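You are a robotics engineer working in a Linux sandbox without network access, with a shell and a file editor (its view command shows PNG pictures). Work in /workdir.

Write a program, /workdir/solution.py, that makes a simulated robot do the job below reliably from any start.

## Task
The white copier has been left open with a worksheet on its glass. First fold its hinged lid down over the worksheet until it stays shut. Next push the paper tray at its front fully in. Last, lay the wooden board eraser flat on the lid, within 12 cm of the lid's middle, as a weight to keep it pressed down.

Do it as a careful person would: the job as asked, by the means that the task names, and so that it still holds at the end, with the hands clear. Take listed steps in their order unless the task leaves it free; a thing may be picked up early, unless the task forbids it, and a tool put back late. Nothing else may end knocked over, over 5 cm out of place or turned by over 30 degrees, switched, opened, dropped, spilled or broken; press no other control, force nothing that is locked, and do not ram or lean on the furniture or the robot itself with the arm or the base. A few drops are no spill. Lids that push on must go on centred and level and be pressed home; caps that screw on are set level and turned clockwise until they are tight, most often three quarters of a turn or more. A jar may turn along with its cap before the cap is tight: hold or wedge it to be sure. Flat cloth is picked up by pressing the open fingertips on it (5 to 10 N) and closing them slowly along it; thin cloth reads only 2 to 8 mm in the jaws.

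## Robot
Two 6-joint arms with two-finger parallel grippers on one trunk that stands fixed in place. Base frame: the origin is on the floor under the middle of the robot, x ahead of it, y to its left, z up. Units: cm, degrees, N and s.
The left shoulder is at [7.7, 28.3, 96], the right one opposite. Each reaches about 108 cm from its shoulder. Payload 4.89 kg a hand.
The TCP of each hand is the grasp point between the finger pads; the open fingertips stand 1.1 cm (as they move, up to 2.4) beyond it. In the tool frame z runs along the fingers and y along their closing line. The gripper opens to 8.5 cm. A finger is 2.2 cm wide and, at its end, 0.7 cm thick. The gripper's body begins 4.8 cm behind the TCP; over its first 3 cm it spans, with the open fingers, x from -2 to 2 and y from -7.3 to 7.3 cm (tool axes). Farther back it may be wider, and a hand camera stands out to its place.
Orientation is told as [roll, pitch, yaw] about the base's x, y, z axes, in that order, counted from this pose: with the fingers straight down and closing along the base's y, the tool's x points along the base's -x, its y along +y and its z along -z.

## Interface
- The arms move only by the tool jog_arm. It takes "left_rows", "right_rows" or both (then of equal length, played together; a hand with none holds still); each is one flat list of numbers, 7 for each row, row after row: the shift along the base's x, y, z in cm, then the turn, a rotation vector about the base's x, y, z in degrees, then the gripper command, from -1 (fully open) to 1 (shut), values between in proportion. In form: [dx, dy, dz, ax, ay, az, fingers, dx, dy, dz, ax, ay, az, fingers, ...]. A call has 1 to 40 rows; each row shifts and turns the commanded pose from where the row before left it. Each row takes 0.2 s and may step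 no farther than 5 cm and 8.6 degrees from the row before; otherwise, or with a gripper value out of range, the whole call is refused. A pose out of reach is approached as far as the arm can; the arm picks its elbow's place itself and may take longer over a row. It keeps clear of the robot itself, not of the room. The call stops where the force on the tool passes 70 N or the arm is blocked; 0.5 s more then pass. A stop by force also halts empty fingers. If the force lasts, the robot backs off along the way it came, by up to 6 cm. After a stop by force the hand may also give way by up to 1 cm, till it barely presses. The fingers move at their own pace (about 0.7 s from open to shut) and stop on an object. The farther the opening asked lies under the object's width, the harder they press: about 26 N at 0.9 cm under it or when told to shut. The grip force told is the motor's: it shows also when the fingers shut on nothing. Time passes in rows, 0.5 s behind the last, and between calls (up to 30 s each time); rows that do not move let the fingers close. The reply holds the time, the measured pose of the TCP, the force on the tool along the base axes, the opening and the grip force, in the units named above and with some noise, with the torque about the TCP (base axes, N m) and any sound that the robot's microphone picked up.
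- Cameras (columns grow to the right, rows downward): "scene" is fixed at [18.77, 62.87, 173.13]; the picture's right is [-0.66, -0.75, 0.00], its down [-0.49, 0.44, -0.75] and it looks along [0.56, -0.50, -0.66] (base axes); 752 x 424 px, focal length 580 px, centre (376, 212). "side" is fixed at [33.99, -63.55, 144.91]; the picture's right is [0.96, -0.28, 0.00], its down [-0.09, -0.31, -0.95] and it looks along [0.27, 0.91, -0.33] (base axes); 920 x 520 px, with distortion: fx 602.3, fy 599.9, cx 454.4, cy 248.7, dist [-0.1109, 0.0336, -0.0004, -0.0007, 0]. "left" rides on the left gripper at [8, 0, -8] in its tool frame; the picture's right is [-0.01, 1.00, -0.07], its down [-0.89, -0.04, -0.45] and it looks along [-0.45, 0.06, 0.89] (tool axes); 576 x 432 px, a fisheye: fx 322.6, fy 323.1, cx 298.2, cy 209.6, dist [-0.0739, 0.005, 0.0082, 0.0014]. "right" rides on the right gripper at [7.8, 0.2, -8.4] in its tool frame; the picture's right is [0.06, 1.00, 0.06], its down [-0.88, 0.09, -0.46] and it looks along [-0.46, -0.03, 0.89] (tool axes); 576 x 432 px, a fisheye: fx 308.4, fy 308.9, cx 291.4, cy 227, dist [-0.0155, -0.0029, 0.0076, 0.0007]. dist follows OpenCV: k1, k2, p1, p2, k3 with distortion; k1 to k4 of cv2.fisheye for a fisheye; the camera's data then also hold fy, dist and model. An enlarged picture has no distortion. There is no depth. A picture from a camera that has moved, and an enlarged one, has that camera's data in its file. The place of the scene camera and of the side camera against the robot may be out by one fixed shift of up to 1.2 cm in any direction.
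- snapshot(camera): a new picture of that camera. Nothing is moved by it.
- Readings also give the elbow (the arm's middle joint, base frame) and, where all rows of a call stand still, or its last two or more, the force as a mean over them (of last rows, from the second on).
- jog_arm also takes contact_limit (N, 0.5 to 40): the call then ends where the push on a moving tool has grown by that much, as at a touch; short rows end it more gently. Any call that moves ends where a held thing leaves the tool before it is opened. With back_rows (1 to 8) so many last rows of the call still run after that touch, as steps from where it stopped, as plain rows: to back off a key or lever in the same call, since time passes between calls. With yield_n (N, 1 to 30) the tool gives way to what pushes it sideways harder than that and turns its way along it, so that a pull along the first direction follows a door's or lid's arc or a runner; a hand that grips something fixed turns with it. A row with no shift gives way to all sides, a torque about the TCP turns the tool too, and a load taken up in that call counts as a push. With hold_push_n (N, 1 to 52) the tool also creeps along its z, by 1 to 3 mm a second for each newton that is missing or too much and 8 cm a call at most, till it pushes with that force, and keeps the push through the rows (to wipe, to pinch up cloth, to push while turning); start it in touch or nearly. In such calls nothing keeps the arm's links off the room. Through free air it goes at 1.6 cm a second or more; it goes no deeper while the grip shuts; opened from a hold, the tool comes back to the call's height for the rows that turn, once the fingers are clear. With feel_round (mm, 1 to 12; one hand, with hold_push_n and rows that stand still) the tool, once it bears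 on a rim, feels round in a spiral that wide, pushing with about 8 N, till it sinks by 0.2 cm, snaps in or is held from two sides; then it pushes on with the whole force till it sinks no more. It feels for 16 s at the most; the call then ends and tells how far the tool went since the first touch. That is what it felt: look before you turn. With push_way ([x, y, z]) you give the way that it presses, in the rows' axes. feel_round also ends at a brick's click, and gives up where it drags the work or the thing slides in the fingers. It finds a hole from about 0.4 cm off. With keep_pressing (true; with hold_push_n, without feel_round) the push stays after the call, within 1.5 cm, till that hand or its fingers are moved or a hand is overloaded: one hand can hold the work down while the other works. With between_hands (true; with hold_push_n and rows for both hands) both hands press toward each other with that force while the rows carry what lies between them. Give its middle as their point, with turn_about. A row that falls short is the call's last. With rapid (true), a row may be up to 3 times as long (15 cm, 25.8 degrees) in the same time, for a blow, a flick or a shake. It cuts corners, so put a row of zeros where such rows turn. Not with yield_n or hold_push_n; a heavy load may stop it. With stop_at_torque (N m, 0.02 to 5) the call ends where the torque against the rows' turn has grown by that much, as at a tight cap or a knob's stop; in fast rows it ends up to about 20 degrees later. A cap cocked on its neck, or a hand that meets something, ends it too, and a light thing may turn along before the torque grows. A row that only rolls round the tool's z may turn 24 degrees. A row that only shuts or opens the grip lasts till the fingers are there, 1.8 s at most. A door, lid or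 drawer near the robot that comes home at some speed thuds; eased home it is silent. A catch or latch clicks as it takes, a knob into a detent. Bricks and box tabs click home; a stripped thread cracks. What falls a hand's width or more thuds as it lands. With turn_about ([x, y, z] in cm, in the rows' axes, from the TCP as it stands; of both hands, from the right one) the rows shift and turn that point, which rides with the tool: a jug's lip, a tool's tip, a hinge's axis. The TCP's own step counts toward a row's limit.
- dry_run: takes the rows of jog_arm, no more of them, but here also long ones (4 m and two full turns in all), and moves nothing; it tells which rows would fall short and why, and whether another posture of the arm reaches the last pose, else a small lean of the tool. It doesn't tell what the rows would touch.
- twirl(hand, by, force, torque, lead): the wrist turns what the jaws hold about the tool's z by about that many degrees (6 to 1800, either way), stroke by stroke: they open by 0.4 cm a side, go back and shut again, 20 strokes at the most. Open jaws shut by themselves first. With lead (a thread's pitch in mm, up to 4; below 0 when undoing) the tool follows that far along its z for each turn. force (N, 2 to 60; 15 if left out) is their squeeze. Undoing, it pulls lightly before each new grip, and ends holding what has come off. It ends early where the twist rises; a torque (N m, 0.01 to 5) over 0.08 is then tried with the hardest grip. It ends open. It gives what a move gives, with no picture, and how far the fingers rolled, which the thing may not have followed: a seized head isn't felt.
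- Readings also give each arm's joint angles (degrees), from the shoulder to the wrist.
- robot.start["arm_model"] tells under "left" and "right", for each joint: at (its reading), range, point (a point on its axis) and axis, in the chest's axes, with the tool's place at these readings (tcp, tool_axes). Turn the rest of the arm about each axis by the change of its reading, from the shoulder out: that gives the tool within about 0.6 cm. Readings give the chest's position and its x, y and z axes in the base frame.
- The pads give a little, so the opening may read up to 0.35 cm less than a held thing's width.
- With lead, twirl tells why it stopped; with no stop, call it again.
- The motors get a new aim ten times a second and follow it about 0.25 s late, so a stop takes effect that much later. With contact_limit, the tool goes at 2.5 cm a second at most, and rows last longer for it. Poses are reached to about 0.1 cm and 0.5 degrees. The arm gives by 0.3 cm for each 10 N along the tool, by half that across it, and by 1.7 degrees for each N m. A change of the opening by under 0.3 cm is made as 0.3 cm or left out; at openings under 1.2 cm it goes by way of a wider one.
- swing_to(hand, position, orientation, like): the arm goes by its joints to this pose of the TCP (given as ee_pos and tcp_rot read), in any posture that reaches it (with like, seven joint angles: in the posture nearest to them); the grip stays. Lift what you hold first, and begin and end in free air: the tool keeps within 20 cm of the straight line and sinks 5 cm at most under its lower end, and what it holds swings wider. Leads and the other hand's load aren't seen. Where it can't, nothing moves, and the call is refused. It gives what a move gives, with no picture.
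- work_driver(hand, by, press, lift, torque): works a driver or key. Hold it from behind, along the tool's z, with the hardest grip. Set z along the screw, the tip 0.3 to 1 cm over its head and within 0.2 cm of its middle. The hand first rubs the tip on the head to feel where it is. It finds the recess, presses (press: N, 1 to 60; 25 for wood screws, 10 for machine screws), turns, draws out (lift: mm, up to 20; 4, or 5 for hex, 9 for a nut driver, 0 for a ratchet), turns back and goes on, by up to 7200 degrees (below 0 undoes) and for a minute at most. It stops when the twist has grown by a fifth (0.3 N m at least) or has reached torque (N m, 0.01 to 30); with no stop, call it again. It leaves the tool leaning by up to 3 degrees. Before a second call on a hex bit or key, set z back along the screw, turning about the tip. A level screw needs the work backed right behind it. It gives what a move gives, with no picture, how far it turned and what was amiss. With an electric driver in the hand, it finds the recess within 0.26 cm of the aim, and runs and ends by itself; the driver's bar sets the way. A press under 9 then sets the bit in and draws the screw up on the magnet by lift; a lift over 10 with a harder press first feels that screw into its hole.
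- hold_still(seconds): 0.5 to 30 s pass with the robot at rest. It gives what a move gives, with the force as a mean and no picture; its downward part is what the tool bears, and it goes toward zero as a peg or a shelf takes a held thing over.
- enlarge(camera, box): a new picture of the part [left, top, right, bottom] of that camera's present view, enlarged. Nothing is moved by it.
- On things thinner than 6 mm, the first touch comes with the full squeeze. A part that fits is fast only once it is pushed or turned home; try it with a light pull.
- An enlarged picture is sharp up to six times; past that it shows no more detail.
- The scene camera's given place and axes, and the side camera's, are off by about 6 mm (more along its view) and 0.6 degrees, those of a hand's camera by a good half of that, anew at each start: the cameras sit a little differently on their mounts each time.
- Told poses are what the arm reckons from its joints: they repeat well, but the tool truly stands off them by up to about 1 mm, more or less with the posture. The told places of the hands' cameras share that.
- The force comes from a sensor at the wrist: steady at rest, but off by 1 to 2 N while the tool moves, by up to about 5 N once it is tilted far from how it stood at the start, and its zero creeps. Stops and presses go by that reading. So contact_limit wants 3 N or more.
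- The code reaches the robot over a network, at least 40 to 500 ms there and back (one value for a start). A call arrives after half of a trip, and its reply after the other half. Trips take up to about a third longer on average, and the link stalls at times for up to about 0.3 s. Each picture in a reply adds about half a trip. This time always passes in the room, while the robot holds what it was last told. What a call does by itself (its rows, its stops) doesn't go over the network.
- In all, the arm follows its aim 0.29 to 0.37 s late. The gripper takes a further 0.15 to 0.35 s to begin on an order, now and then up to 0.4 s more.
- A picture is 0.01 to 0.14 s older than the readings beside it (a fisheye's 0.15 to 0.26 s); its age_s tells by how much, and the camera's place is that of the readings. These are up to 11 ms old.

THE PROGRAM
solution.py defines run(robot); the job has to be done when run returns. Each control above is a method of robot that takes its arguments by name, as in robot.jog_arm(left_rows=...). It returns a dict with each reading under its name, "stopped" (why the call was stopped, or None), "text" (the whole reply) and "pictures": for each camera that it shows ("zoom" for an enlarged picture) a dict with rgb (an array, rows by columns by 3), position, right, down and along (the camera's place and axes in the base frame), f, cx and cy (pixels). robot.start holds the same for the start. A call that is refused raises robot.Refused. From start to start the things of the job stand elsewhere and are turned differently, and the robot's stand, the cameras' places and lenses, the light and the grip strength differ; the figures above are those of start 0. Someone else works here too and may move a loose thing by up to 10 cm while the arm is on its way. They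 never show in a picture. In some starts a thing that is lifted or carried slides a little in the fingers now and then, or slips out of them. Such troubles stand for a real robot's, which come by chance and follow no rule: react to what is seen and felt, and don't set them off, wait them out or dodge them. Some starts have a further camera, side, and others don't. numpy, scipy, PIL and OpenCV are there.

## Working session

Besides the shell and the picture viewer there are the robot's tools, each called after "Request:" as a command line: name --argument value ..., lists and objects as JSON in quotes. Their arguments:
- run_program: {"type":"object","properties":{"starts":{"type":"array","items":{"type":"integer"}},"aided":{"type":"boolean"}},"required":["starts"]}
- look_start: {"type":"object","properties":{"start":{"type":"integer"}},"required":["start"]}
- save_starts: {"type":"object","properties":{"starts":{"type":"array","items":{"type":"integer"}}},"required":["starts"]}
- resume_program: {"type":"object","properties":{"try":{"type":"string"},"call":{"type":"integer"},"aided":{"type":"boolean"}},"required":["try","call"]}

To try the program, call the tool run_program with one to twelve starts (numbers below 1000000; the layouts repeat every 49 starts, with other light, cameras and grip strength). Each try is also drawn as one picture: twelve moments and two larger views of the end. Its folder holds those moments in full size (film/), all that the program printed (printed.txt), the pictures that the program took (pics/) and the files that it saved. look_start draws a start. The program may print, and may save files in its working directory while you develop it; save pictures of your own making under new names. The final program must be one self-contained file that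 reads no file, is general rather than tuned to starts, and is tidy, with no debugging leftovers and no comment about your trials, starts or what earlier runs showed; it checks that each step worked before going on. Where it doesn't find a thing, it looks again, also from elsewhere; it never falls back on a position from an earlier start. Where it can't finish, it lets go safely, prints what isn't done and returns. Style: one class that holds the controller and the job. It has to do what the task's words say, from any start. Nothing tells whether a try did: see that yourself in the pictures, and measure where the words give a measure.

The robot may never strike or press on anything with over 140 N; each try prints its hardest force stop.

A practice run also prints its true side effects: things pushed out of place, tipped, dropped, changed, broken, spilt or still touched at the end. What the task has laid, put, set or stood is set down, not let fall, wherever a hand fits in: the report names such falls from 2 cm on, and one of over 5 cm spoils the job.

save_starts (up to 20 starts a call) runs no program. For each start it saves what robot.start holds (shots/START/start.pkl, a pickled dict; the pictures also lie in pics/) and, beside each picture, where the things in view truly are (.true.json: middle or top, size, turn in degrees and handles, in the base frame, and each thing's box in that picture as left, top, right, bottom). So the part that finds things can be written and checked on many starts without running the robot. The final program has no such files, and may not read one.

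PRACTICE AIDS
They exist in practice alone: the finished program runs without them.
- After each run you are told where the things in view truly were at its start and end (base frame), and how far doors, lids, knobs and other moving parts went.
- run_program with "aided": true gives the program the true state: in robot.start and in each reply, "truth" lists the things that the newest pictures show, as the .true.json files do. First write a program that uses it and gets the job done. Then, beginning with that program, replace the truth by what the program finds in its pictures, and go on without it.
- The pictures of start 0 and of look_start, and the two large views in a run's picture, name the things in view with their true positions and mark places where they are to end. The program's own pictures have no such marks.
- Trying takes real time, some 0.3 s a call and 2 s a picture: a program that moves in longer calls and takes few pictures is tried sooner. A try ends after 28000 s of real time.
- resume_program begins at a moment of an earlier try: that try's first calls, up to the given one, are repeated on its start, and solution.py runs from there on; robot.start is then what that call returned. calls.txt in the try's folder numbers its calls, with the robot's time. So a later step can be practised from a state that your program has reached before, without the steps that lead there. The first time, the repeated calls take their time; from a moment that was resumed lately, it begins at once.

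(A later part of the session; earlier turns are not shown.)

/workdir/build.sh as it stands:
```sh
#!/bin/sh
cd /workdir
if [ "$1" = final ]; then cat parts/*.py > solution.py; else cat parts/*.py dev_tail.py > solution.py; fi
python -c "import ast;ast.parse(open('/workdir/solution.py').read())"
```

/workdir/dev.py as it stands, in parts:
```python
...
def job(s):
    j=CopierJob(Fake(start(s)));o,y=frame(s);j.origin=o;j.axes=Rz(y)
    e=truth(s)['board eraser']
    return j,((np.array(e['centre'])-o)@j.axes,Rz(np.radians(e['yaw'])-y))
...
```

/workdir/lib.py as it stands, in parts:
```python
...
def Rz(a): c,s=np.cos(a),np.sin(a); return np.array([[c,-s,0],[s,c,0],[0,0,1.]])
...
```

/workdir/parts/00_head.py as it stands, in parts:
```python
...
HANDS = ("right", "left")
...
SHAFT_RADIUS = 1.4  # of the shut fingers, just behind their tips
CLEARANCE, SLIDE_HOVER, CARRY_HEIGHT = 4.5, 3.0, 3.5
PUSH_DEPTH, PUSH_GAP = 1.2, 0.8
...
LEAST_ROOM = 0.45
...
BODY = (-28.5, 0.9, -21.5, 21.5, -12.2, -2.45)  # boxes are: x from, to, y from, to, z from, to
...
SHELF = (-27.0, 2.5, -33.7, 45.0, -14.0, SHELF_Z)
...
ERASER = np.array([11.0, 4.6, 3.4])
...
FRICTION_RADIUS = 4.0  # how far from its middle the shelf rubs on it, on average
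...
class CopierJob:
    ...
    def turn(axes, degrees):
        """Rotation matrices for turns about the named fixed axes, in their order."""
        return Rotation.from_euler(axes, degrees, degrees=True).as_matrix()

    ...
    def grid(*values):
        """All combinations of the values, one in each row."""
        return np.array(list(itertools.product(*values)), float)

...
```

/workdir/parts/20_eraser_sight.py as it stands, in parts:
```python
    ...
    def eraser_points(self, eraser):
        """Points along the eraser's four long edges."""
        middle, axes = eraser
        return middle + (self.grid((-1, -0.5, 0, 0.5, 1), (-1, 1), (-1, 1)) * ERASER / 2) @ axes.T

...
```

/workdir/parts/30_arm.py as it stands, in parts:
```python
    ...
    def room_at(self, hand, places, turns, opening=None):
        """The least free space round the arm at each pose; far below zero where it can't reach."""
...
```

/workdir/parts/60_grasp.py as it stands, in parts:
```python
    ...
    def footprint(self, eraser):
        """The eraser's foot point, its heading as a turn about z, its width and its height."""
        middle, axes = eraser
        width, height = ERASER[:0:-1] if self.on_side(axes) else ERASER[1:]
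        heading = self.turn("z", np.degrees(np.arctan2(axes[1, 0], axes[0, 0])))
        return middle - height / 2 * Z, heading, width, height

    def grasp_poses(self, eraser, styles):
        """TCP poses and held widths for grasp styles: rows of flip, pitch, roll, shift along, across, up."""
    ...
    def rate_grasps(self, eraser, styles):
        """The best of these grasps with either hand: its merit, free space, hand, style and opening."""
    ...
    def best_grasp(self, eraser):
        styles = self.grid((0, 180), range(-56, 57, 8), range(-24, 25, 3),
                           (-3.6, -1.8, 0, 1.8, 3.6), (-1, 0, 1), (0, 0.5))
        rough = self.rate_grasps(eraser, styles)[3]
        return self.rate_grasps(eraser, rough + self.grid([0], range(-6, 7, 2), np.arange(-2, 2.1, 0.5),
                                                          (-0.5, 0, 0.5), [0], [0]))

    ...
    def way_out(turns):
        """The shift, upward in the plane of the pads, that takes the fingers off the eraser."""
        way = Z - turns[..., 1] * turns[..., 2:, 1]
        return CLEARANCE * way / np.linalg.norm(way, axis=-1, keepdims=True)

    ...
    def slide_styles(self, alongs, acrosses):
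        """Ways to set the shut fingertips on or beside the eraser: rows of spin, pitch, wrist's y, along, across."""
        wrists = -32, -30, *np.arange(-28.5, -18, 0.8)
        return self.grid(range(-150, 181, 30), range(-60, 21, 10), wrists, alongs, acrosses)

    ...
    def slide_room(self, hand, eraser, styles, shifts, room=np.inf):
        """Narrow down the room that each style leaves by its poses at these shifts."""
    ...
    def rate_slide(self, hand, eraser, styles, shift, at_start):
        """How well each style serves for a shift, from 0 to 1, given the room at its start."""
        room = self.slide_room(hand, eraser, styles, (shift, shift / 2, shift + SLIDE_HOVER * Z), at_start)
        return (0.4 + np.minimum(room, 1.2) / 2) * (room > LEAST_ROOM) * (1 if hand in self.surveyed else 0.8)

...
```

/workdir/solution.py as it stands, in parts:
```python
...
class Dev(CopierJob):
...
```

```bash
cd /workdir && ./build.sh && export OMP_NUM_THREADS=1 && cat dev.py | head -40 && SLIP=1 timeout 560 python sim.py "[9,20,24,30,32,5]" | cut -c1-700
```

```text
from lib import *
import glob,time
def source(): return ''.join(open(f).read() for f in sorted(glob.glob('/workdir/parts/*.py')))
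exec(source(),globals())
class Fake:
    class Refused(Exception): pass
    def __init__(s,st): s.start=st
def job(s):
    j=CopierJob(Fake(start(s)));o,y=frame(s);j.origin=o;j.axes=Rz(y)
    e=truth(s)['board eraser']
    return j,((np.array(e['centre'])-o)@j.axes,Rz(np.radians(e['yaw'])-y))
names=['up']*5+['elb']+['fore']*8+['bump','cap']+['w1']*3+['w2']*2+['w3a','w3b','w3c','w3d']+[n for n in ['tip','pad','pad2','spr','palm','base']+['cpl']*5 for _ in range(4)]+['cam','brk']+['blk']*4
def worst(g,n=4):
    b={}
    for k,v in zip(names,g): b[k]=min(v,b.get(k,99))
    return ' '.join('%s %.2f'%kv for kv in sorted(b.items(),key=lambda kv:kv[1])[:n])
RUNS=[r for r in sorted(glob.glob('runs/016_*'))]+['runs/015_start%d'%s for s in (22,14,8)]
def logged(j,run):
    """views of a logged run: (kind, view, eraser truth, reading)"""
    out=[];felt=None
    for l in pickle.load(open(run+'/log.pkl','rb'))[2]:
        if l[0]=='felt': felt=l[1];continue
        j.reading=l[4];j.lid_angle=0.;j.opening={h:float(np.clip(l[4][h+'_opening'],0,8.5)) for h in HANDS}
        out.append((l[0],j.view(l[1],l[2]),l[3],l[4]))
    return out,felt
def replay(run):
    st,log=pickle.load(open(f'runs/{run}/log.pkl','rb'));j=CopierJob(Fake(st))
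    def at(i,later=None):
        c,p,state,T=log[i];j.__dict__.update({k:(dict(v) if isinstance(v,dict) else v) for k,v in state.items()});v=j.view(c,p)
        if later is not None: j.__dict__.update({k:log[later][2][k] for k in('origin','axes','camera_error')})
        e=T.get('board eraser')
        return v,e and ((np.array(e['centre'])-j.origin)@j.axes,j.axes.T@j.turn('z',e['yaw']))
    return j,at,log
def overlay(j,v,poses,scale=2,image=None):
    im=cv2.resize(v['rgb'] if image is None else image,None,fx=scale,fy=scale,interpolation=cv2.INTER_CUBIC).copy()
    for (m,a),col in zip(poses,[(0,255,0),(255,0,255),(0,255,255)]):
        rim,out=j.outline(WOOD,EDGE_RADIUS,(j.eye(v)[0]-m)@a,.5)
        for p in (j.project(v,m+rim@a.T)+.5)*scale: cv2.circle(im,p.astype(int).tolist(),1,col,-1)
    return im
9/0 l r (-11.1 -31.8 1) m-2.59 r-0.76 |r [0, -30, -20, -2, 0] [-9.9, -0.2]| (-11.1 -31.8 1) m-2.59 r-0.76 |r [30, -20, -20, -4, -4] [-2.2, 5.3]| (-11.5 -30.4 -29) m-0.98 r-0.16 |r [0, -40, -20, 2, 0] [-9.5, -0.6]| (-11.5 -30.4 -29) m-0.98 r-0.16 |r [0, -40, -20, 2, 0] [-9.5, -0.6]| (-11.5 -30.4 -29) m-0.98 r-0.16 |r [0, -40, -20, 2, 0] [-9.5, -0.6]| (-11.5 -30.4 -29) m-0.98 r-0.16 |r [0, -40, -20, 2, 0] [-9.5, -0.6]| (-11.5 -30.4 -29) m-0.98 r-0.16 |r [0, -40, -20, 2, 0] [-9.5, -0.6]| (-11.5 -30.4 -29) m-0.98 r-0.16 |r [0, -40, -20, 2, 0] [-9.5, -0.6]| (-11.5 -30.4 -29) m-0.98 r-0.16 |r [0, -40, -20, 2, 0] [-9.5, -0.6]| (-11.5 -30.4 -29) m-0.98 r-0.16 |r [0, -40, -20, 2, 0] [-9.5, -0.6]| (-1
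20/0 r r (-16.9 -27.8 -14) m-1.69 r-0.46 |r [60, -10, -23, 0, 0] [-6.6, -2.0]| (-16.9 -27.8 -14) m-1.69 r-0.46 |r [0, 0, -23, -8, 2] [-4.7, -0.7]| (-19.4 -27.1 -30) m-0.89 r0.09 |r [60, -10, -23, -2, 0] [-1.6, -3.9]| (-19.4 -27.1 -30) m-0.89 r0.09 |r [60, -10, -23, -2, 0] [-1.6, -3.9]| (-19.4 -27.1 -30) m-0.89 r0.09 |r [60, -10, -23, -2, 0] [-1.6, -3.9]| (-19.4 -27.1 -30) m-0.89 r0.09 |r [60, -10, -23, -2, 0] [-1.6, -3.9]| (-19.4 -27.1 -30) m-0.89 r0.09 |r [60, -10, -23, -2, 0] [-1.6, -3.9]| (-19.4 -27.1 -30) m-0.89 r0.09 |r [60, -10, -23, -2, 0] [-1.6, -3.9]| (-19.4 -27.1 -30) m-0.89 r0.09 FAIL drag no hand fits in beside the eraser least 0.82 drag bump 0.82 cpu 53s t 218
24/0 r r (-18.1 -28.6 43) m-1.71 r-0.45 |l [0, -40, -24, -2, 0] [-5.4, -0.0]| (-18.1 -28.6 43) m-1.71 r-0.45 |l [-150, -40, -27, -4, 4] [2.1, -5.4]| (-17.1 -30.8 68) m-1.47 r0.11 |r [0, -20, -19, -2, 0] [-3.9, 1.0]| (-17.1 -30.8 68) m-1.47 r0.11 |r [0, -20, -19, -2, 0] [-3.9, 1.0]| (-17.1 -30.8 68) m-1.47 r0.11 |r [0, -20, -19, -2, 0] [-3.9, 1.0]| (-17.1 -30.8 68) m-1.47 r0.11 |r [0, -20, -19, -2, 0] [-3.9, 1.0]| (-17.1 -30.8 68) m-1.47 r0.11 |r [0, -20, -19, -2, 0] [-3.9, 1.0]| (-17.1 -30.8 68) m-1.47 r0.11 |r [0, -20, -19, -2, 0] [-3.9, 1.0]| (-17.1 -30.8 68) m-1.47 r0.11 |r [0, -20, -19, -2, 0] [-3.9, 1.0]| (-17.1 -30.8 68) m-1.47 r0.11 |r [0, -20, -19, -2, 0] [-3.9, 1.0]| (-17.1 -30.8 68
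30/0 r r (-15.9 -26.9 9) m-2.25 r-1.00 |r [120, -10, -24, 0, 0] [-7.6, -1.7]| (-15.9 -26.9 9) m-2.25 r-1.00 |r [30, 0, -24, -8, -2] [3.7, -0.9]| (-14.1 -26.4 24) m-1.67 r-0.50 |r [90, 0, -24, 2, 0] [-2.9, -4.6]| (-14.1 -26.4 24) m-1.67 r-0.50 |r [90, 0, -24, 2, 0] [-2.9, -4.6]| (-14.1 -26.4 24) m-1.67 r-0.50 |r [90, 0, -24, 2, 0] [-2.9, -4.6]| (-14.1 -26.4 24) m-1.67 r-0.50 |r [90, 0, -24, 2, 0] [-2.9, -4.6]| (-14.1 -26.4 24) m-1.67 r-0.50 |r [90, 0, -24, 2, 0] [-2.9, -4.6]| (-14.1 -26.4 24) m-1.67 r-0.50 |r [90, 0, -24, 2, 0] [-2.9, -4.6]| (-14.1 -26.4 24) m-1.67 r-0.50 |r [90, 0, -24, 2, 0] [-2.9, -4.6]| (-14.1 -26.4 24) m-1.67 r-0.50 |r [90, 0, -24, 2, 0] [-2.9, -4.6]| (-14.1 -26.4 24) m-
32/0 r r (-13.6 -28.3 6) m-1.90 r-0.78 |r [90, -10, -23, 0, 0] [-9.9, -1.5]| (-13.6 -28.3 6) m-1.90 r-0.78 |r [30, -10, -23, -8, -2] [6.5, -1.8]| (-9.7 -27.6 39) m-1.13 r0.11 |r [150, -20, -23, -2, -1] [-11.3, -2.2]| (-9.7 -27.6 39) m-1.13 r0.11 |r [150, -20, -23, -2, -1] [-11.3, -2.2]| (-9.7 -27.6 39) m-1.13 r0.11 |r [150, -20, -23, -2, -1] [-11.3, -2.2]| (-9.7 -27.6 39) m-1.13 r0.11 |r [150, -20, -23, -2, -1] [-11.3, -2.2]| (-9.7 -27.6 39) m-1.13 r0.11 |r [150, -20, -23, -2, -1] [-11.3, -2.2]| (-9.7 -27.6 39) m-1.13 r0.11 |r [150, -20, -23, -2, -1] [-11.3, -2.2]| (-9.7 -27.6 39) m-1.13 r0.11 |r [150, -20, -23, -2, -1] [-11.3, -2.2]| (-9.7 -27.6 39) m-1.13 r0.11 PICK r [0.0, -4.0, -19.0, -4
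5/0 r r (-11.5 -29.1 -2) m-0.73 r-0.12 |r [60, -10, -24, 0, 0] [-12.0, 0.5]| (-11.5 -29.1 -2) m-0.73 r-0.12 |r [0, -20, -24, 8, -2] [-7.3, -2.7]| (-15.8 -28.7 -39) m0.92 r1.12 PICK r [180.0, -16.0, -2.5, 3.1, 0.0, 0.0] LAID 0 least 0.95 pick tip 0.95 cpu 13s t 140
```

```bash
cd /workdir && d=$(ls -d runs/034_*start79) && grep -nE "^(DRAG|ERASER|GRASP|PICK|TROUBLE)" $d/printed.txt | cut -c1-140 | head -70
```

```text
53:ERASER [-15.89 -26.92 -10.49] 8 tilt 0 
54:GRASP merit -2.25 room -0.97 right [ 0.  -6.  -0.5 -3.1  0.   0. ] 6.5 0.3s
55:DRAG right [ 60.  -10.  -24.5  -2.    0. ] [-7.61 -1.68  0.  ] 15.0
60:ERASER [-15.9  -26.84 -10.47] 8 tilt 0 
65:ERASER None 
74:ERASER [-15.92 -26.71 -10.49] 11 tilt 0 
75:GRASP merit -2.20 room -0.84 right [  0.  -14.   -3.   -4.1   0.    0. ] 6.5 0.3s
76:DRAG right [120.  -10.  -24.5   0.    0. ] [-7.58 -1.89  0.  ] 15.0
81:ERASER [-15.87 -26.64 -10.47] 11 tilt 0 
86:ERASER [-16.11 -26.72 -10.47] 11 tilt 0 
87:GRASP merit -2.19 room -0.83 right [  0.  -14.   -3.   -4.1   0.    0. ] 6.5 0.3s
88:DRAG right [120.  -10.  -24.5   0.    0. ] [-7.39 -1.88  0.  ] 22.0
92:ERASER [-16.1  -26.72 -10.45] 12 tilt 0 
97:ERASER [-16.31 -26.77 -10.45] 11 tilt 0 
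98:GRASP merit -2.16 room -0.80 right [  0.  -18.   -4.   -4.1   0.    0. ] 6.5 0.3s
99:DRAG right [120.  -10.  -24.5   0.    0. ] [-7.19 -1.83  0.  ] 30.0
103:ERASER [-16.28 -26.75 -10.44] 11 tilt 0 
108:ERASER [-16.3  -26.77 -10.43] 11 tilt 0 
109:GRASP merit -2.26 room -0.80 right [ 0.  16.  -0.5 -4.1 -1.   0. ] 8.5 0.3s
110:DRAG right [120.  -10.  -24.5   0.    0. ] [-7.2  -1.83  0.  ] 30.0
114:ERASER [-16.32 -26.73 -10.48] 12 tilt 0 
119:ERASER [-16.56 -26.83 -10.48] 11 tilt 0 
120:GRASP merit -2.17 room -0.94 right [  0.  -20.   -3.5  -2.3   0.    0. ] 6.5 0.3s
121:DRAG right [ 60.  -10.  -24.5  -2.    0. ] [-6.94 -1.77  0.  ] 30.0
127:ERASER [-16.61 -26.82 -10.47] 11 tilt 0 
132:ERASER None 
139:ERASER [-18.26 -27.52 -10.49] 11 tilt 0 
140:GRASP merit -1.62 room -0.45 right [  0.  -16.   -6.   -4.1   0.    0. ] 6.5 0.3s
141:DRAG right [ 60.  -10.  -24.5   0.    0. ] [-5.24 -1.08  0.  ] 30.0
146:ERASER [-18.3  -27.51 -10.48] 11 tilt 0 
151:ERASER None 
158:ERASER [-18.34 -27.53 -10.49] 11 tilt 0 
159:GRASP merit -1.62 room -0.45 right [  0.  -16.   -6.   -4.1   0.    0. ] 6.5 0.3s
160:DRAG right [ 60.  -10.  -24.5   0.    0. ] [-5.16 -1.07  0.  ] 30.0
165:ERASER [-18.37 -27.5  -10.48] 11 tilt 0 
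170:ERASER [-19.08 -27.9  -10.47] 11 tilt 0 
171:GRASP merit -1.40 room -0.46 right [  0.  -16.   -6.   -2.3   0.    0. ] 6.5 0.3s
172:DRAG right [ 60.  -10.  -23.7  -2.    0. ] [-4.42 -0.7   0.  ] 30.0
180:ERASER [-19.07 -27.92 -10.46] 10 tilt 0 
185:ERASER None 
194:ERASER [-19.34 -27.94 -10.49] 11 tilt 0 
195:GRASP merit -1.37 room -0.43 right [  0.  -18.   -6.5  -2.3   0.    0. ] 6.5 0.3s
196:DRAG right [ 60.  -10.  -23.7  -2.    0. ] [-4.16 -0.66  0.  ] 30.0
201:ERASER [-11.57 -29.4  -10.49] 10 tilt 0 
202:GRASP merit -0.63 room 0.09 right [ 0.   4.  -8.5 -3.1  0.   0. ] 6.5 0.3s
203:TROUBLE RuntimeError('no hand fits in beside the eraser')
210:ERASER [-11.67 -29.42 -10.49] 10 tilt 0 
211:GRASP merit -0.60 room 0.11 right [ 0.   4.  -8.5 -3.1  0.   0. ] 6.5 0.3s
212:DRAG right [ 90.  -10.  -23.7   0.    0. ] [-11.83   0.82   0.  ] 15.0
217:ERASER [-11.65 -29.36 -10.47] 10 tilt 0 
223:ERASER [-11.63 -30.28 -10.47] 0 tilt 0 
224:GRASP merit -0.55 room 0.25 right [  0.   -2.  -12.5  -1.3  -1.    0. ] 8.5 0.2s
225:DRAG right [ 90.  -10.  -23.7   0.    0. ] [-11.87   1.68   0.  ] 22.0
233:ERASER [-11.66 -30.24 -10.45] 0 tilt 0 
239:ERASER [-11.22 -31.03 -10.45] -7 tilt 0 
240:GRASP merit 0.27 room 0.58 right [  0.  -12.  -11.5   0.5   0.    0. ] 6.5 0.2s
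241:DRAG right [ 90.  -10.  -23.7   0.    0. ] [-12.28   2.43   0.  ] 30.0
249:ERASER [-11.17 -30.98 -10.44] -7 tilt 0 
255:ERASER [-11.14 -30.99 -10.44] -9 tilt 0 
256:GRASP merit 0.29 room 0.59 right [  0.  -14.  -11.    0.5   0.    0. ] 6.5 0.2s
257:PICK
266:ERASER [-11.18 -30.9  -10.43] -9 tilt 0 
284:ERASER [-14.6   -4.01   1.69] -8 tilt 0 
```

```bash
cd /workdir && export OMP_NUM_THREADS=1 && cat > g11.py <<'EOF'
from dev import *
from multiprocessing import Pool
S={9:[(-11.5,-30.4,-29)],20:[(-19.4,-27.1,-30)],24:[(-17.1,-30.8,68)],30:[(-14.1,-26.4,24)],32:[(-9.7,-27.6,39)]}
def one(s):
    j,e=job(s);j.lid_angle=0;out=''
    for E in [e]+[(np.array([x,y,-10.5]),Rz(np.radians(a))) for x,y,a in S.get(s,[])]:
        g=j.best_grasp(E)
        if g[0]>.55 and g[1]>.85: continue
        out+='%d (%.1f %.1f %.0f) m%.2f r%.2f:'%(s,*E[0][:2],(np.degrees(np.arctan2(E[1][1,0],E[1][0,0]))+90)%180-90,*g[:2])
        for skew in (-35,-20,20,35):
            best=(-9,)
            for along in (-4.5,-3,-1.5,0,1.5,3,4.5):
              for across in (-.5,0,.5):
                R=Rz(np.radians(skew));p=E[0]+E[1]@(along,across,0);E2=(p-R@E[1][:,0]*along,R@E[1])
                if j.eraser_points(E2)[:,1].max()>-21.3: continue
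                st=j.grid((0,180),range(-48,49,6),range(-21,22,2),[along],[0],[0,.5]);pl,tu,sp=j.grasp_poses(E2,st)
                for h in HANDS:
                    op=8.5 if abs(skew)>25 or across else 7.5
                    r=np.minimum(j.room_at(h,pl,tu,op),j.room_at(h,pl+j.way_out(tu),tu,op))
                    if r.max()>best[0]: best=(r.max(),h[0],st[r.argmax()][1:4])
            out+=' %d:%.2f'%(skew,best[0])
        out+='\n'
    return out
with Pool(2) as p:
    for o in p.imap(one,range(36)): print(o,end='',flush=True)
EOF
timeout 560 python g11.py
```

```text
5 (-11.5 -29.1 -2) m-0.73 r-0.12: -35:0.49 -20:0.10 20:-0.20 35:0.28
6 (-11.5 -26.8 -16) m0.22 r1.01: -35:1.11 -20:1.31 20:1.24 35:1.39
9 (-11.1 -31.8 1) m-2.59 r-0.76: -35:0.27 -20:-0.39 20:-0.91 35:-0.45
9 (-11.5 -30.4 -29) m-1.02 r-0.18: -35:-0.27 -20:-0.16 20:-0.81 35:-1.28
10 (-12.0 -29.7 -3) m-0.68 r-0.07: -35:0.61 -20:0.19 20:-0.14 35:0.30
12 (-15.6 -26.3 6) m-1.62 r-0.36: -35:-0.15 -20:-0.31 20:-0.46 35:-0.62
20 (-16.9 -27.8 -14) m-1.69 r-0.46: -35:0.17 -20:-0.17 20:-0.79 35:-0.71
20 (-19.4 -27.1 -30) m-0.94 r0.07: -35:-0.33 -20:0.01 20:-0.50 35:-0.67
21 (-9.1 -29.2 -89) m0.42 r1.83: -35:0.93 -20:0.74 20:1.92 35:2.28
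22 (-13.1 -27.6 -8) m-0.94 r-0.20: -35:0.68 -20:0.23 20:-0.23 35:-0.16
23 (-15.8 -30.8 5) m0.25 r0.61: -35:1.19 -20:0.85 20:0.86 35:1.44
24 (-18.1 -28.6 43) m-1.71 r-0.45: -35:1.24 -20:-0.66 20:-0.17 35:-0.33
24 (-17.1 -30.8 68) m-1.51 r0.08: -35:-1.05 -20:-0.55 20:0.55 35:0.48
30 (-15.9 -26.9 9) m-2.25 r-1.00: -35:-0.67 -20:-0.96 20:-0.88 35:-0.48
30 (-14.1 -26.4 24) m-1.66 r-0.50: -35:-0.65 -20:-0.68 20:-0.83 35:-0.33
32 (-13.6 -28.3 6) m-1.90 r-0.78: -35:-0.28 -20:-0.52 20:-0.50 35:-0.00
32 (-9.7 -27.6 39) m-1.12 r0.11: -35:-0.26 -20:-0.28 20:0.53 35:-0.03
34 (-17.0 -27.4 10) m0.40 r0.89: -35:0.70 -20:0.52 20:0.49 35:0.76
```

```bash
cd /workdir && export OMP_NUM_THREADS=1 && cat > g12.py <<'EOF'
from dev import *
from multiprocessing import Pool
def one(s):
    j,e=job(s);j.lid_angle=0;o='== %d %s\n'%(s,e[0].round(1))
    _, heading, width, _ = j.footprint(e)
    G=j.grid((0, 180), range(-54, 55, 12), range(-21, 22, 3), (-3.6, 0, 3.6), [0], [0])
    for out, offset in itertools.product((X, -X, Y, -Y), (-0.9,-.45, 0,.45, 0.9)):
        rim = (out + offset * np.cross(Z, out)) * (ERASER[0], width, 0) / 2
        st = j.slide_styles(*(rim + (SHAFT_RADIUS + PUSH_GAP) * out)[:2, None]);st=st[st[:,1]>=-50]
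        at={h:j.slide_room(h,e,st,(0,SLIDE_HOVER*Z)) for h in HANDS}
        if max(a.max() for a in at.values())<LEAST_ROOM: continue
        for sl in (-22,0,22):
            way=j.turn('z',sl)@heading@-out;m,a=e;lever=heading@rim
            o+=' at %s way %s r%.1f l%.1f:'%((heading@rim)[:2].round(1),way[:2].round(1),at['right'].max(),max(at['left'].max(),-9))
            for k in range(10):
                spin = j.turn("z", np.degrees(np.cross(lever, way)[2] / (FRICTION_RADIUS ** 2 + lever @ lever)))
                m, a, lever = m + way + lever - spin @ lever, spin @ a, spin @ lever
                if (m[:2] < np.add(SHELF[0:4:2], (3.2, 2.2))).any(): o+=' edge';break
                if (j.eraser_points((m, a))[:, :2] > (-2, BODY[2] - 0.5)).any(): o+=' hit';break
                if max(j.rate_slide(h,e,st,(k+1.8)*way,at[h]).max() for h in HANDS)==0: o+=' arm';break
                o+=' %.1f'%j.rate_grasps((m,a),G)[0]
            o+=' (%.0f %.0f %.0f)\n'%(*m[:2],(np.degrees(np.arctan2(a[1,0],a[0,0]))+90)%180-90)
    return o
with Pool(2) as p:
    for o in p.imap(one,eval(sys.argv[1])): print(o,end='',flush=True)
EOF
timeout 560 python g12.py "[30,20,32]"
```

```text
== 30 [-15.9 -26.9 -10.5]
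 at [ 5.6 -0.2] way [-1.   0.2] r0.5 l-9.0: arm (-17 -27 10)
 at [ 5.6 -0.2] way [-1.  -0.2] r0.5 l-9.0: arm (-17 -27 8)
 at [ 5.6 -0.2] way [-0.9 -0.5] r0.5 l-9.0: arm (-17 -27 5)
 at [-5.8  1.2] way [ 1.  -0.2] r0.8 l-9.0: arm (-15 -27 9)
 at [-5.8  1.2] way [1.  0.2] r0.8 l-9.0: arm (-15 -27 7)
 at [-5.8  1.2] way [0.9 0.5] r0.8 l-9.0: arm (-15 -27 5)
 at [-5.6  0.2] way [ 1.  -0.2] r0.9 l-9.0: -2.3 -2.1 arm (-13 -27 14)
 at [-5.6  0.2] way [1.  0.2] r0.9 l-9.0: -2.6 -2.5 arm (-13 -27 5)
 at [-5.6  0.2] way [0.9 0.5] r0.9 l-9.0: -2.6 arm (-14 -27 1)
 at [-5.4 -0.9] way [ 1.  -0.2] r1.2 l-9.0: -2.4 arm (-14 -27 14)
 at [-5.4 -0.9] way [1.  0.2] r1.2 l-9.0: -2.5 arm (-14 -27 9)
 at [-5.4 -0.9] way [0.9 0.5] r1.2 l-9.0: -2.7 -3.1 arm (-13 -26 1)
 at [-5.3 -1.9] way [ 1.  -0.2] r1.7 l-9.0: -2.5 -2.1 -2.1 hit (-13 -26 26)
 at [-5.3 -1.9] way [1.  0.2] r1.7 l-9.0: -2.5 -2.6 -2.8 -2.9 hit (-11 -25 17)
 at [-5.3 -1.9] way [0.9 0.5] r1.7 l-9.0: -2.7 -3.0 arm (-13 -26 5)
 at [-5.1 -2.9] way [ 1.  -0.2] r1.7 l-9.0: -2.4 -2.1 -2.1 hit (-13 -26 29)
 at [-5.1 -2.9] way [1.  0.2] r1.7 l-9.0: -2.4 -2.5 hit (-13 -26 17)
 at [-5.1 -2.9] way [0.9 0.5] r1.7 l-9.0: -2.7 -3.2 arm (-13 -25 8)
 at [-4.5 -3. ] way [0.2 1. ] r2.4 l-9.0: -3.0 -3.6 -4.0 hit (-14 -25 -12)
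 at [-4.5 -3. ] way [-0.2  1. ] r2.4 l-9.0: -3.0 -3.4 -3.7 hit (-16 -25 -17)
 at [-4.5 -3. ] way [-0.5  0.9] r2.4 l-9.0: -3.1 -3.2 -3.0 hit (-17 -26 -18)
 at [-2.1 -2.7] way [0.2 1. ] r2.1 l-9.0: -3.2 -4.1 hit (-15 -24 -1)
 at [-2.1 -2.7] way [-0.2  1. ] r2.1 l-9.0: -3.1 -3.9 hit (-16 -25 -8)
 at [-2.1 -2.7] way [-0.5  0.9] r2.1 l-9.0: -2.9 -3.7 hit (-17 -25 -11)
 at [ 0.4 -2.3] way [0.2 1. ] r1.9 l-9.0: -2.9 hit (-16 -25 14)
 at [ 0.4 -2.3] way [-0.2  1. ] r1.9 l-9.0: -3.1 hit (-16 -25 9)
 at [ 0.4 -2.3] way [-0.5  0.9] r1.9 l-9.0: -3.0 -4.0 hit (-17 -24 1)
 at [ 2.8 -1.9] way [0.2 1. ] r1.7 l-9.0: -2.7 hit (-16 -26 22)
 at [ 2.8 -1.9] way [-0.2  1. ] r1.7 l-9.0: -2.5 hit (-17 -25 20)
 at [ 2.8 -1.9] way [-0.5  0.9] r1.7 l-9.0: -2.8 hit (-17 -25 15)
 at [ 5.2 -1.5] way [0.2 1. ] r1.4 l-9.0: -2.3 hit (-16 -26 23)
 at [ 5.2 -1.5] way [-0.2  1. ] r1.4 l-9.0: -2.6 hit (-16 -26 22)
 at [ 5.2 -1.5] way [-0.5  0.9] r1.4 l-9.0: -2.7 arm (-17 -26 19)
== 20 [-16.9 -27.8 -10.5]
 at [-5.1  2.3] way [ 0.8 -0.6] r0.5 l-9.0: arm (-16 -28 -12)
 at [-5.1  2.3] way [ 1.  -0.2] r0.5 l-9.0: arm (-16 -28 -15)
 at [-5.1  2.3] way [1.  0.1] r0.5 l-9.0: arm (-16 -28 -17)
 at [-5.3  1.3] way [ 0.8 -0.6] r0.9 l-9.0: -1.8 arm (-15 -28 -8)
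 at [-5.3  1.3] way [ 1.  -0.2] r0.9 l-9.0: arm (-16 -28 -14)
 at [-5.3  1.3] way [1.  0.1] r0.9 l-9.0: arm (-16 -28 -16)
 at [-5.6  0.3] way [ 0.8 -0.6] r1.0 l-9.0: -2.0 arm (-15 -28 -6)
 at [-5.6  0.3] way [ 1.  -0.2] r1.0 l-9.0: -2.1 arm (-15 -28 -11)
 at [-5.6  0.3] way [1.  0.1] r1.0 l-9.0: arm (-16 -28 -15)
 at [-5.8 -0.7] way [ 0.8 -0.6] r1.1 l-9.0: -2.1 -2.2 -2.3 -2.2 -1.7 -1.6 -1.1 -0.3 -0.0 0.5 (-12 -29 45)
 at [-5.8 -0.7] way [ 1.  -0.2] r1.1 l-9.0: -2.2 -2.4 arm (-14 -28 -6)
 at [-5.8 -0.7] way [1.  0.1] r1.1 l-9.0: -2.3 -2.5 -2.5 arm (-13 -27 -14)
 at [ 4.9 -3.3] way [-0.8  0.6] r1.9 l-9.0: -2.4 -3.1 -3.4 arm (-20 -26 -13)
 at [ 4.9 -3.3] way [-1.   0.2] r1.9 l-9.0: -2.1 -2.4 -2.6 hit (-20 -26 -25)
 at [ 4.9 -3.3] way [-1.  -0.1] r1.9 l-9.0: -2.1 -1.8 -1.6 hit (-19 -27 -34)
 at [ 5.1 -2.3] way [-0.8  0.6] r1.3 l-9.0: -2.3 arm (-19 -27 -11)
 at [ 5.1 -2.3] way [-1.   0.2] r1.3 l-9.0: -2.3 -2.3 -2.4 -2.7 hit (-21 -26 -22)
 at [ 5.1 -2.3] way [-1.  -0.1] r1.3 l-9.0: -2.1 -1.8 -1.7 -1.4 hit (-21 -27 -36)
 at [ 5.3 -1.3] way [-0.8  0.6] r0.7 l-9.0: arm (-18 -27 -11)
 at [ 5.3 -1.3] way [-1.   0.2] r0.7 l-9.0: arm (-18 -28 -14)
 at [ 5.3 -1.3] way [-1.  -0.1] r0.7 l-9.0: -2.1 -1.9 -1.7 -1.6 -1.4 hit (-22 -27 -34)
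 at [-5.4 -1.1] way [0.6 0.8] r1.6 l-9.0: -2.0 arm (-16 -27 -23)
 at [-5.4 -1.1] way [0.2 1. ] r1.6 l-9.0: -1.9 -1.9 hit (-16 -27 -33)
 at [-5.4 -1.1] way [-0.1  1. ] r1.6 l-9.0: -1.8 -1.7 hit (-17 -27 -34)
 at [-2.9 -1.7] way [0.6 0.8] r1.8 l-9.0: -2.2 -2.7 hit (-15 -26 -24)
 at [-2.9 -1.7] way [0.2 1. ] r1.8 l-9.0: -2.2 arm (-16 -26 -24)
 at [-2.9 -1.7] way [-0.1  1. ] r1.8 l-9.0: -2.3 arm (-17 -27 -27)
 at [-0.5 -2.2] way [0.6 0.8] r2.1 l-9.0: -2.9 -3.5 arm (-15 -25 -6)
 at [-0.5 -2.2] way [0.2 1. ] r2.1 l-9.0: -3.0 -3.8 hit (-16 -25 -14)
 at [-0.5 -2.2] way [-0.1  1. ] r2.1 l-9.0: -2.8 hit (-17 -26 -19)
 at [ 1.9 -2.8] way [0.6 0.8] r2.3 l-9.0: -2.8 -3.2 -3.4 arm (-16 -26 14)
 at [ 1.9 -2.8] way [0.2 1. ] r2.3 l-9.0: -2.9 -3.5 arm (-17 -26 3)
 at [ 1.9 -2.8] way [-0.1  1. ] r2.3 l-9.0: -3.0 -3.6 arm (-18 -25 -4)
 at [ 4.3 -3.4] way [0.6 0.8] r2.5 l-9.0: -2.5 -3.0 -2.8 -3.0 arm (-15 -27 19)
 at [ 4.3 -3.4] way [0.2 1. ] r2.5 l-9.0: -2.7 -2.9 -3.1 arm (-17 -26 12)
 at [ 4.3 -3.4] way [-0.1  1. ] r2.5 l-9.0: -2.6 -3.3 -3.6 arm (-18 -26 7)
== 32 [-13.6 -28.3 -10.5]
 at [ 5.7 -1.5] way [-1.   0.3] r0.6 l-9.0: arm (-15 -28 6)
 at [ 5.7 -1.5] way [-1.  -0.1] r0.6 l-9.0: -2.0 -2.4 -2.2 -2.5 -2.7 -2.5 -2.7 -2.5 -2.4 hit (-22 -26 -31)
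 at [ 5.7 -1.5] way [-0.9 -0.5] r0.6 l-9.0: -2.0 -2.3 -1.9 -2.0 -1.5 -1.0 -0.5 0.1 0.1 0.1 (-18 -29 -52)
 at [-5.6  0.4] way [ 1.  -0.3] r0.6 l-9.0: arm (-13 -28 8)
 at [-5.6  0.4] way [1.  0.1] r0.6 l-9.0: arm (-13 -28 5)
 at [-5.6  0.4] way [0.9 0.5] r0.6 l-9.0: arm (-13 -28 3)
 at [-5.5 -0.6] way [ 1.  -0.3] r0.5 l-9.0: arm (-13 -28 9)
 at [-5.5 -0.6] way [1.  0.1] r0.5 l-9.0: arm (-13 -28 6)
 at [-5.5 -0.6] way [0.9 0.5] r0.5 l-9.0: arm (-13 -28 4)
 at [-5.4 -1.6] way [ 1.  -0.3] r1.0 l-9.0: -2.0 -1.8 -2.1 -1.6 -1.9 -1.8 -1.8 hit (-8 -27 46)
 at [-5.4 -1.6] way [1.  0.1] r1.0 l-9.0: -2.2 -2.3 -2.5 -2.6 -2.7 -2.8 hit (-7 -26 19)
 at [-5.4 -1.6] way [0.9 0.5] r1.0 l-9.0: arm (-13 -28 5)
 at [-5.2 -2.7] way [ 1.  -0.3] r1.6 l-9.0: -2.0 -1.9 -2.0 -1.9 -1.6 -1.5 hit (-10 -27 45)
 at [-5.2 -2.7] way [1.  0.1] r1.6 l-9.0: -2.1 -2.3 -2.6 -3.0 -3.0 hit (-9 -26 25)
 at [-5.2 -2.7] way [0.9 0.5] r1.6 l-9.0: -2.4 -2.8 -3.0 arm (-10 -26 6)
 at [-4.7 -2.8] way [0.3 1. ] r2.5 l-9.0: -2.6 -2.7 -3.2 arm (-12 -26 -15)
 at [-4.7 -2.8] way [-0.1  1. ] r2.5 l-9.0: -2.5 -2.7 -2.8 arm (-13 -27 -20)
 at [-4.7 -2.8] way [-0.5  0.9] r2.5 l-9.0: -2.5 -2.5 -2.5 arm (-15 -27 -21)
 at [-2.2 -2.6] way [0.3 1. ] r2.3 l-9.0: -2.6 -3.3 -4.1 arm (-12 -25 -8)
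 at [-2.2 -2.6] way [-0.1  1. ] r2.3 l-9.0: -2.6 -3.2 arm (-13 -26 -10)
 at [-2.2 -2.6] way [-0.5  0.9] r2.3 l-9.0: -2.4 -2.8 -3.2 hit (-15 -26 -21)
 at [ 0.3 -2.3] way [0.3 1. ] r2.3 l-9.0: -2.7 -3.3 hit (-13 -25 14)
 at [ 0.3 -2.3] way [-0.1  1. ] r2.3 l-9.0: -2.8 -3.3 arm (-14 -25 6)
 at [ 0.3 -2.3] way [-0.5  0.9] r2.3 l-9.0: -2.6 -3.3 -4.2 arm (-15 -25 -4)
 at [ 2.7 -2. ] way [0.3 1. ] r2.0 l-9.0: -2.5 -2.3 hit (-13 -26 27)
 at [ 2.7 -2. ] way [-0.1  1. ] r2.0 l-9.0: -2.2 -2.4 hit (-14 -26 23)
 at [ 2.7 -2. ] way [-0.5  0.9] r2.0 l-9.0: -2.4 -3.0 arm (-15 -26 16)
 at [ 5.2 -1.7] way [0.3 1. ] r2.0 l-9.0: -2.0 -2.1 arm (-13 -27 27)
 at [ 5.2 -1.7] way [-0.1  1. ] r2.0 l-9.0: -2.2 -1.8 arm (-14 -27 26)
 at [ 5.2 -1.7] way [-0.5  0.9] r2.0 l-9.0: -2.4 -2.4 arm (-15 -27 21)
```

```bash
cd /workdir && for d in runs/025_* runs/034_*; do if grep -q "^DRAG" $d/printed.txt; then echo "== $d"; awk '/^DRAG/{p=1;n++} p&&n<=3&&/ 4 stopped/{getline; print substr($0,1,150); p=0}' $d/printed.txt; fi; done; sed -n 55,66p runs/034_start79/printed.txt | cut -c1-200
```

```text
== runs/025_start55
  127.2 l 18 [-11.58 -28.37  -6.35] F [-0.   3.  14.1] op 0.0 gap 1.78 
== runs/025_start58
  113.6 r 37 [-23.26 -31.52  -6.26] F [ 4.8 -0.4 16.9] op 0.0 gap 1.19 
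== runs/025_start67
  133.5 r 31 [-21.54 -28.84  -6.39] F [ 0.9  0.1 14.1] op 0.0 gap 0.98 
== runs/025_start73
  103.3 r 24 [-25.03 -30.59  -6.46] F [ 4.1  1.  13.9] op 0.0 gap 0.94 
== runs/034_start79
  125.0 r 31 [-25.8  -29.55  -8.72] F [-0.6 -0.4  0.5] op 0.0 gap 1.03 
  169.4 r 31 [-22.82 -28.77  -6.33] F [-4.   2.2 11.8] op 0.0 gap 0.94 
  195.8 r 30 [-22.89 -28.73  -6.23] F [-5.7  4.  19.6] op 0.0 gap 1.02 
== runs/034_start81
  120.8 r 36 [-23.53 -28.39  -6.43] F [ 1.3  0.4 15.9] op 0.0 gap 0.81 
== runs/034_start83
  122.1 r 22 [-20.91 -30.58  -6.31] F [ 2.2  1.7 14.8] op 0.0 gap 1.76 
DRAG right [ 60.  -10.  -24.5  -2.    0. ] [-7.61 -1.68  0.  ] 15.0
  plan 11 0.1s room 1.31
  106.4 r 8 [-16.62 -21.75   6.47] F [-1.9  0.5  0.2] op 0.0 gap 3.56 
  112.5 r 16 [-17.68 -27.28  -3.28] F [-1.6  0.7  0.1] op 0.0 gap 1.31 15
   view 18 right
ERASER [-15.9  -26.84 -10.47] 8 tilt 0 
  117.8 r 20 [-17.67 -27.28  -6.37] F [-1.1 -0.5  0.7] op 0.0 gap 0.93 4 stopped in row 18 (right hand): the force on the tool changed by as mu
  125.0 r 31 [-25.8  -29.55  -8.72] F [-0.6 -0.4  0.5] op 0.0 gap 1.03 
  127.2 r 4 [-25.78 -29.54  -5.7 ] F [-0.4 -0.3 -0.3] op 0.0 gap 1.18 15
   view 19 right
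ERASER None 
SURVEY right [-16.  -23.5  -8.8]
```

```bash
cd /workdir && ./build.sh && cat > probe7.py <<'EOF'

_lay_eraser=Dev.lay_eraser
def lay_eraser(s):
    s.slippery=True
    return _lay_eraser(s)
Dev.lay_eraser=lay_eraser
EOF
cat probe7.py >> solution.py
```

```text
(no output)
```

Request:
run_program --starts '[5,10,12,22,23,32,9,24]' --aided true

```text
start 5: the program ran to its end; ended at 257 s after 110 calls; force stops 0; side effects: none; picture: runs/035_start5/film.png
truly, at the start (base frame, cm): copier lid middle [92.7, -18.6, 103.2], turned to 55.7 degrees (shut 0.0, open 80.0); copier paper tray middle [72.5, -15.7, 80.6], slid to 9.51 (shut 0.0, open 22.0); board eraser middle [91.6, -43.6, 81.3], turned 2.0 degrees; framed tulip picture middle [79.7, -57.0, 133.3], turned -176.0 degrees
truly, at the end (base frame, cm): copier lid middle [87.2, -19.0, 90.9], turned to -0.0 degrees (shut 0.0, open 80.0); copier paper tray middle [82.0, -15.1, 80.6], slid to 0.0 (shut 0.0, open 22.0); board eraser middle [87.2, -18.8, 93.5], turned -3.0 degrees; framed tulip picture middle [79.7, -57.0, 133.3], turned -176.0 degrees
truly, parts that move: copier lid turns from 0 (shut) to 80 (open) degrees: 55.7 at the start, -0 to 55.7 on the way, -0 at the end; copier paper tray slides from 0 (shut) to 220 (open) mm: 95.1 at the start, -0 to 95.1 on the way, 0 at the end; copier power key slides from 0 (shut) to 3 (open) mm: -0 at the start, -0 to -0 on the way, -0 at the end; copier copy key slides from 0 (shut) to 3 (open) mm: -0 at the start, -0 to -0 on the way, -0 at the end

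start 10: the program ran to its end; ended at 246 s after 105 calls; force stops 0; side effects: none; picture: runs/035_start10/film.png
truly, at the start (base frame, cm): copier lid middle [97.2, -26.9, 103.8], turned to 55.7 degrees (shut 0.0, open 80.0); copier paper tray middle [78.1, -21.3, 81.2], slid to 8.97 (shut 0.0, open 22.0); board eraser middle [92.4, -52.0, 81.9], turned 173.0 degrees
truly, at the end (base frame, cm): copier lid middle [91.7, -26.5, 91.5], turned to -0.0 degrees (shut 0.0, open 80.0); copier paper tray middle [87.0, -21.9, 81.2], slid to 0.0 (shut 0.0, open 22.0); board eraser middle [91.5, -26.2, 94.1], turned 175.0 degrees
truly, parts that move: copier lid turns from 0 (shut) to 80 (open) degrees: 55.7 at the start, -0 to 55.7 on the way, -0 at the end; copier paper tray slides from 0 (shut) to 220 (open) mm: 89.7 at the start, -0 to 89.7 on the way, 0 at the end; copier power key slides from 0 (shut) to 3 (open) mm: -0 at the start, -0 to -0 on the way, -0 at the end; copier copy key slides from 0 (shut) to 3 (open) mm: -0 at the start, -0 to -0 on the way, -0 at the end

start 12: the program ran to its end; ended at 177 s after 78 calls; force stops 0; side effects: none; picture: runs/035_start12/film.png
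truly, at the start (base frame, cm): copier lid middle [81.1, 29.6, 103.8], turned to 52.1 degrees (shut 0.0, open 80.0); copier paper tray middle [62.7, 18.0, 81.8], slid to 11.64 (shut 0.0, open 22.0); board eraser middle [92.0, 9.5, 82.5], turned 50.0 degrees
truly, at the end (base frame, cm): copier lid middle [77.6, 26.3, 92.1], turned to -0.0 degrees (shut 0.0, open 80.0); copier paper tray middle [71.1, 26.0, 81.8], slid to 0.0 (shut 0.0, open 22.0); board eraser middle [77.8, 25.9, 94.7], turned 50.0 degrees
truly, parts that move: copier lid turns from 0 (shut) to 80 (open) degrees: 52.1 at the start, -0 to 52.1 on the way, -0 at the end; copier paper tray slides from 0 (shut) to 220 (open) mm: 116.4 at the start, -0 to 116.4 on the way, 0 at the end; copier power key slides from 0 (shut) to 3 (open) mm: -0 at the start, -0 to -0 on the way, -0 at the end; copier copy key slides from 0 (shut) to 3 (open) mm: -0 at the start, -0 to -0 on the way, -0 at the end

start 22: the program ran to its end; ended at 176 s after 75 calls; force stops 0; side effects: none; picture: runs/035_start22/film.png
truly, at the start (base frame, cm): copier lid middle [72.5, -32.0, 102.9], turned to 47.6 degrees (shut 0.0, open 80.0); copier paper tray middle [55.3, -26.5, 81.7], slid to 8.6 (shut 0.0, open 22.0); board eraser middle [68.1, -55.1, 82.4], turned -12.0 degrees; framed tulip picture middle [55.9, -68.3, 134.4], turned 176.0 degrees
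truly, at the end (base frame, cm): copier lid middle [68.5, -31.7, 92.0], turned to -0.0 degrees (shut 0.0, open 80.0); copier paper tray middle [63.9, -27.1, 81.7], slid to 0.0 (shut 0.0, open 22.0); board eraser middle [68.3, -31.6, 94.6], turned -19.0 degrees; framed tulip picture middle [55.9, -68.3, 134.4], turned 176.0 degrees
truly, parts that move: copier lid turns from 0 (shut) to 80 (open) degrees: 47.6 at the start, -0 to 47.6 on the way, -0 at the end; copier paper tray slides from 0 (shut) to 220 (open) mm: 86 at the start, -0 to 86 on the way, 0 at the end; copier power key slides from 0 (shut) to 3 (open) mm: -0 at the start, -0 to -0 on the way, -0 at the end; copier copy key slides from 0 (shut) to 3 (open) mm: -0 at the start, -0 to -0 on the way, -0 at the end

start 23: the program ran to its end; ended at 245 s after 82 calls; force stops 0; side effects: none; picture: runs/035_start23/film.png
truly, at the start (base frame, cm): copier lid middle [92.8, -20.6, 103.2], turned to 51.9 degrees (shut 0.0, open 80.0); copier paper tray middle [73.9, -16.9, 81.2], slid to 9.05 (shut 0.0, open 22.0); board eraser middle [87.3, -47.4, 81.9], turned 7.0 degrees
truly, at the end (base frame, cm): copier lid middle [88.0, -20.8, 91.5], turned to -0.0 degrees (shut 0.0, open 80.0); copier paper tray middle [82.9, -16.7, 81.2], slid to 0.0 (shut 0.0, open 22.0); board eraser middle [88.3, -21.0, 94.1], turned 21.0 degrees
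truly, parts that move: copier lid turns from 0 (shut) to 80 (open) degrees: 51.9 at the start, -0 to 51.9 on the way, -0 at the end; copier paper tray slides from 0 (shut) to 220 (open) mm: 90.5 at the start, -0 to 90.5 on the way, 0 at the end; copier power key slides from 0 (shut) to 3 (open) mm: -0 at the start, -0 to -0 on the way, -0 at the end; copier copy key slides from 0 (shut) to 3 (open) mm: -0 at the start, -0 to -0 on the way, -0 at the end

start 32: the program ran to its end; ended at 244 s after 97 calls; force stops 0; side effects: none; picture: runs/035_start32/film.png
truly, at the start (base frame, cm): copier lid middle [105.2, -25.6, 103.5], turned to 55.2 degrees (shut 0.0, open 80.0); copier paper tray middle [85.7, -19.8, 81.0], slid to 9.5 (shut 0.0, open 22.0); board eraser middle [98.7, -49.2, 81.7], turned 2.0 degrees
truly, at the end (base frame, cm): copier lid middle [99.8, -25.2, 91.3], turned to -0.0 degrees (shut 0.0, open 80.0); copier paper tray middle [95.2, -20.6, 81.0], slid to 0.0 (shut 0.0, open 22.0); board eraser middle [95.6, -27.8, 93.9], turned 91.0 degrees
truly, parts that move: copier lid turns from 0 (shut) to 80 (open) degrees: 55.2 at the start, -0 to 55.2 on the way, -0 at the end; copier paper tray slides from 0 (shut) to 220 (open) mm: 95 at the start, -0 to 95 on the way, 0 at the end; copier copy key slides from 0 (shut) to 3 (open) mm: -0 at the start, -0 to -0 on the way, -0 at the end; copier power key slides from 0 (shut) to 3 (open) mm: -0 at the start, -0 to -0 on the way, -0 at the end

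start 9: the program ran to its end; ended at 225 s after 91 calls; force stops 0; side effects: none; picture: runs/035_start9/film.png
truly, at the start (base frame, cm): copier lid middle [92.2, 5.7, 102.0], turned to 47.8 degrees (shut 0.0, open 80.0); copier paper tray middle [71.4, 7.7, 80.8], slid to 11.47 (shut 0.0, open 22.0); board eraser middle [94.4, -21.8, 81.5], turned 7.0 degrees
truly, at the end (base frame, cm): copier lid middle [88.2, 5.2, 91.1], turned to -0.0 degrees (shut 0.0, open 80.0); copier paper tray middle [82.8, 8.9, 80.8], slid to 0.0 (shut 0.0, open 22.0); board eraser middle [88.0, 5.4, 93.7], turned -14.0 degrees
truly, parts that move: copier lid turns from 0 (shut) to 80 (open) degrees: 47.8 at the start, -0 to 47.8 on the way, -0 at the end; copier paper tray slides from 0 (shut) to 220 (open) mm: 114.7 at the start, -0 to 114.7 on the way, 0 at the end; copier power key slides from 0 (shut) to 3 (open) mm: -0 at the start, -0 to -0 on the way, -0 at the end; copier copy key slides from 0 (shut) to 3 (open) mm: -0 at the start, -0 to -0 on the way, -0 at the end

start 24: the program ran to its end; ended at 309 s after 123 calls; force stops 0; side effects: none; picture: runs/035_start24/film.png
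truly, at the start (base frame, cm): copier lid middle [92.9, -1.1, 102.9], turned to 47.8 degrees (shut 0.0, open 80.0); copier paper tray middle [73.1, 2.9, 81.7], slid to 10.78 (shut 0.0, open 22.0); board eraser middle [85.5, -25.5, 82.4], turned 44.0 degrees
truly, at the end (base frame, cm): copier lid middle [88.9, -1.1, 92.0], turned to -0.0 degrees (shut 0.0, open 80.0); copier paper tray middle [83.9, 3.0, 81.7], slid to 0.0 (shut 0.0, open 22.0); board eraser middle [88.9, -0.9, 94.6], turned 123.0 degrees
truly, parts that move: copier lid turns from 0 (shut) to 80 (open) degrees: 47.8 at the start, -0 to 47.8 on the way, -0 at the end; copier paper tray slides from 0 (shut) to 220 (open) mm: 107.8 at the start, -0 to 107.8 on the way, 0 at the end; copier power key slides from 0 (shut) to 3 (open) mm: -0 at the start, -0 to -0 on the way, -0 at the end; copier copy key slides from 0 (shut) to 3 (open) mm: -0 at the start, -0 to -0 on the way, -0 at the end
```

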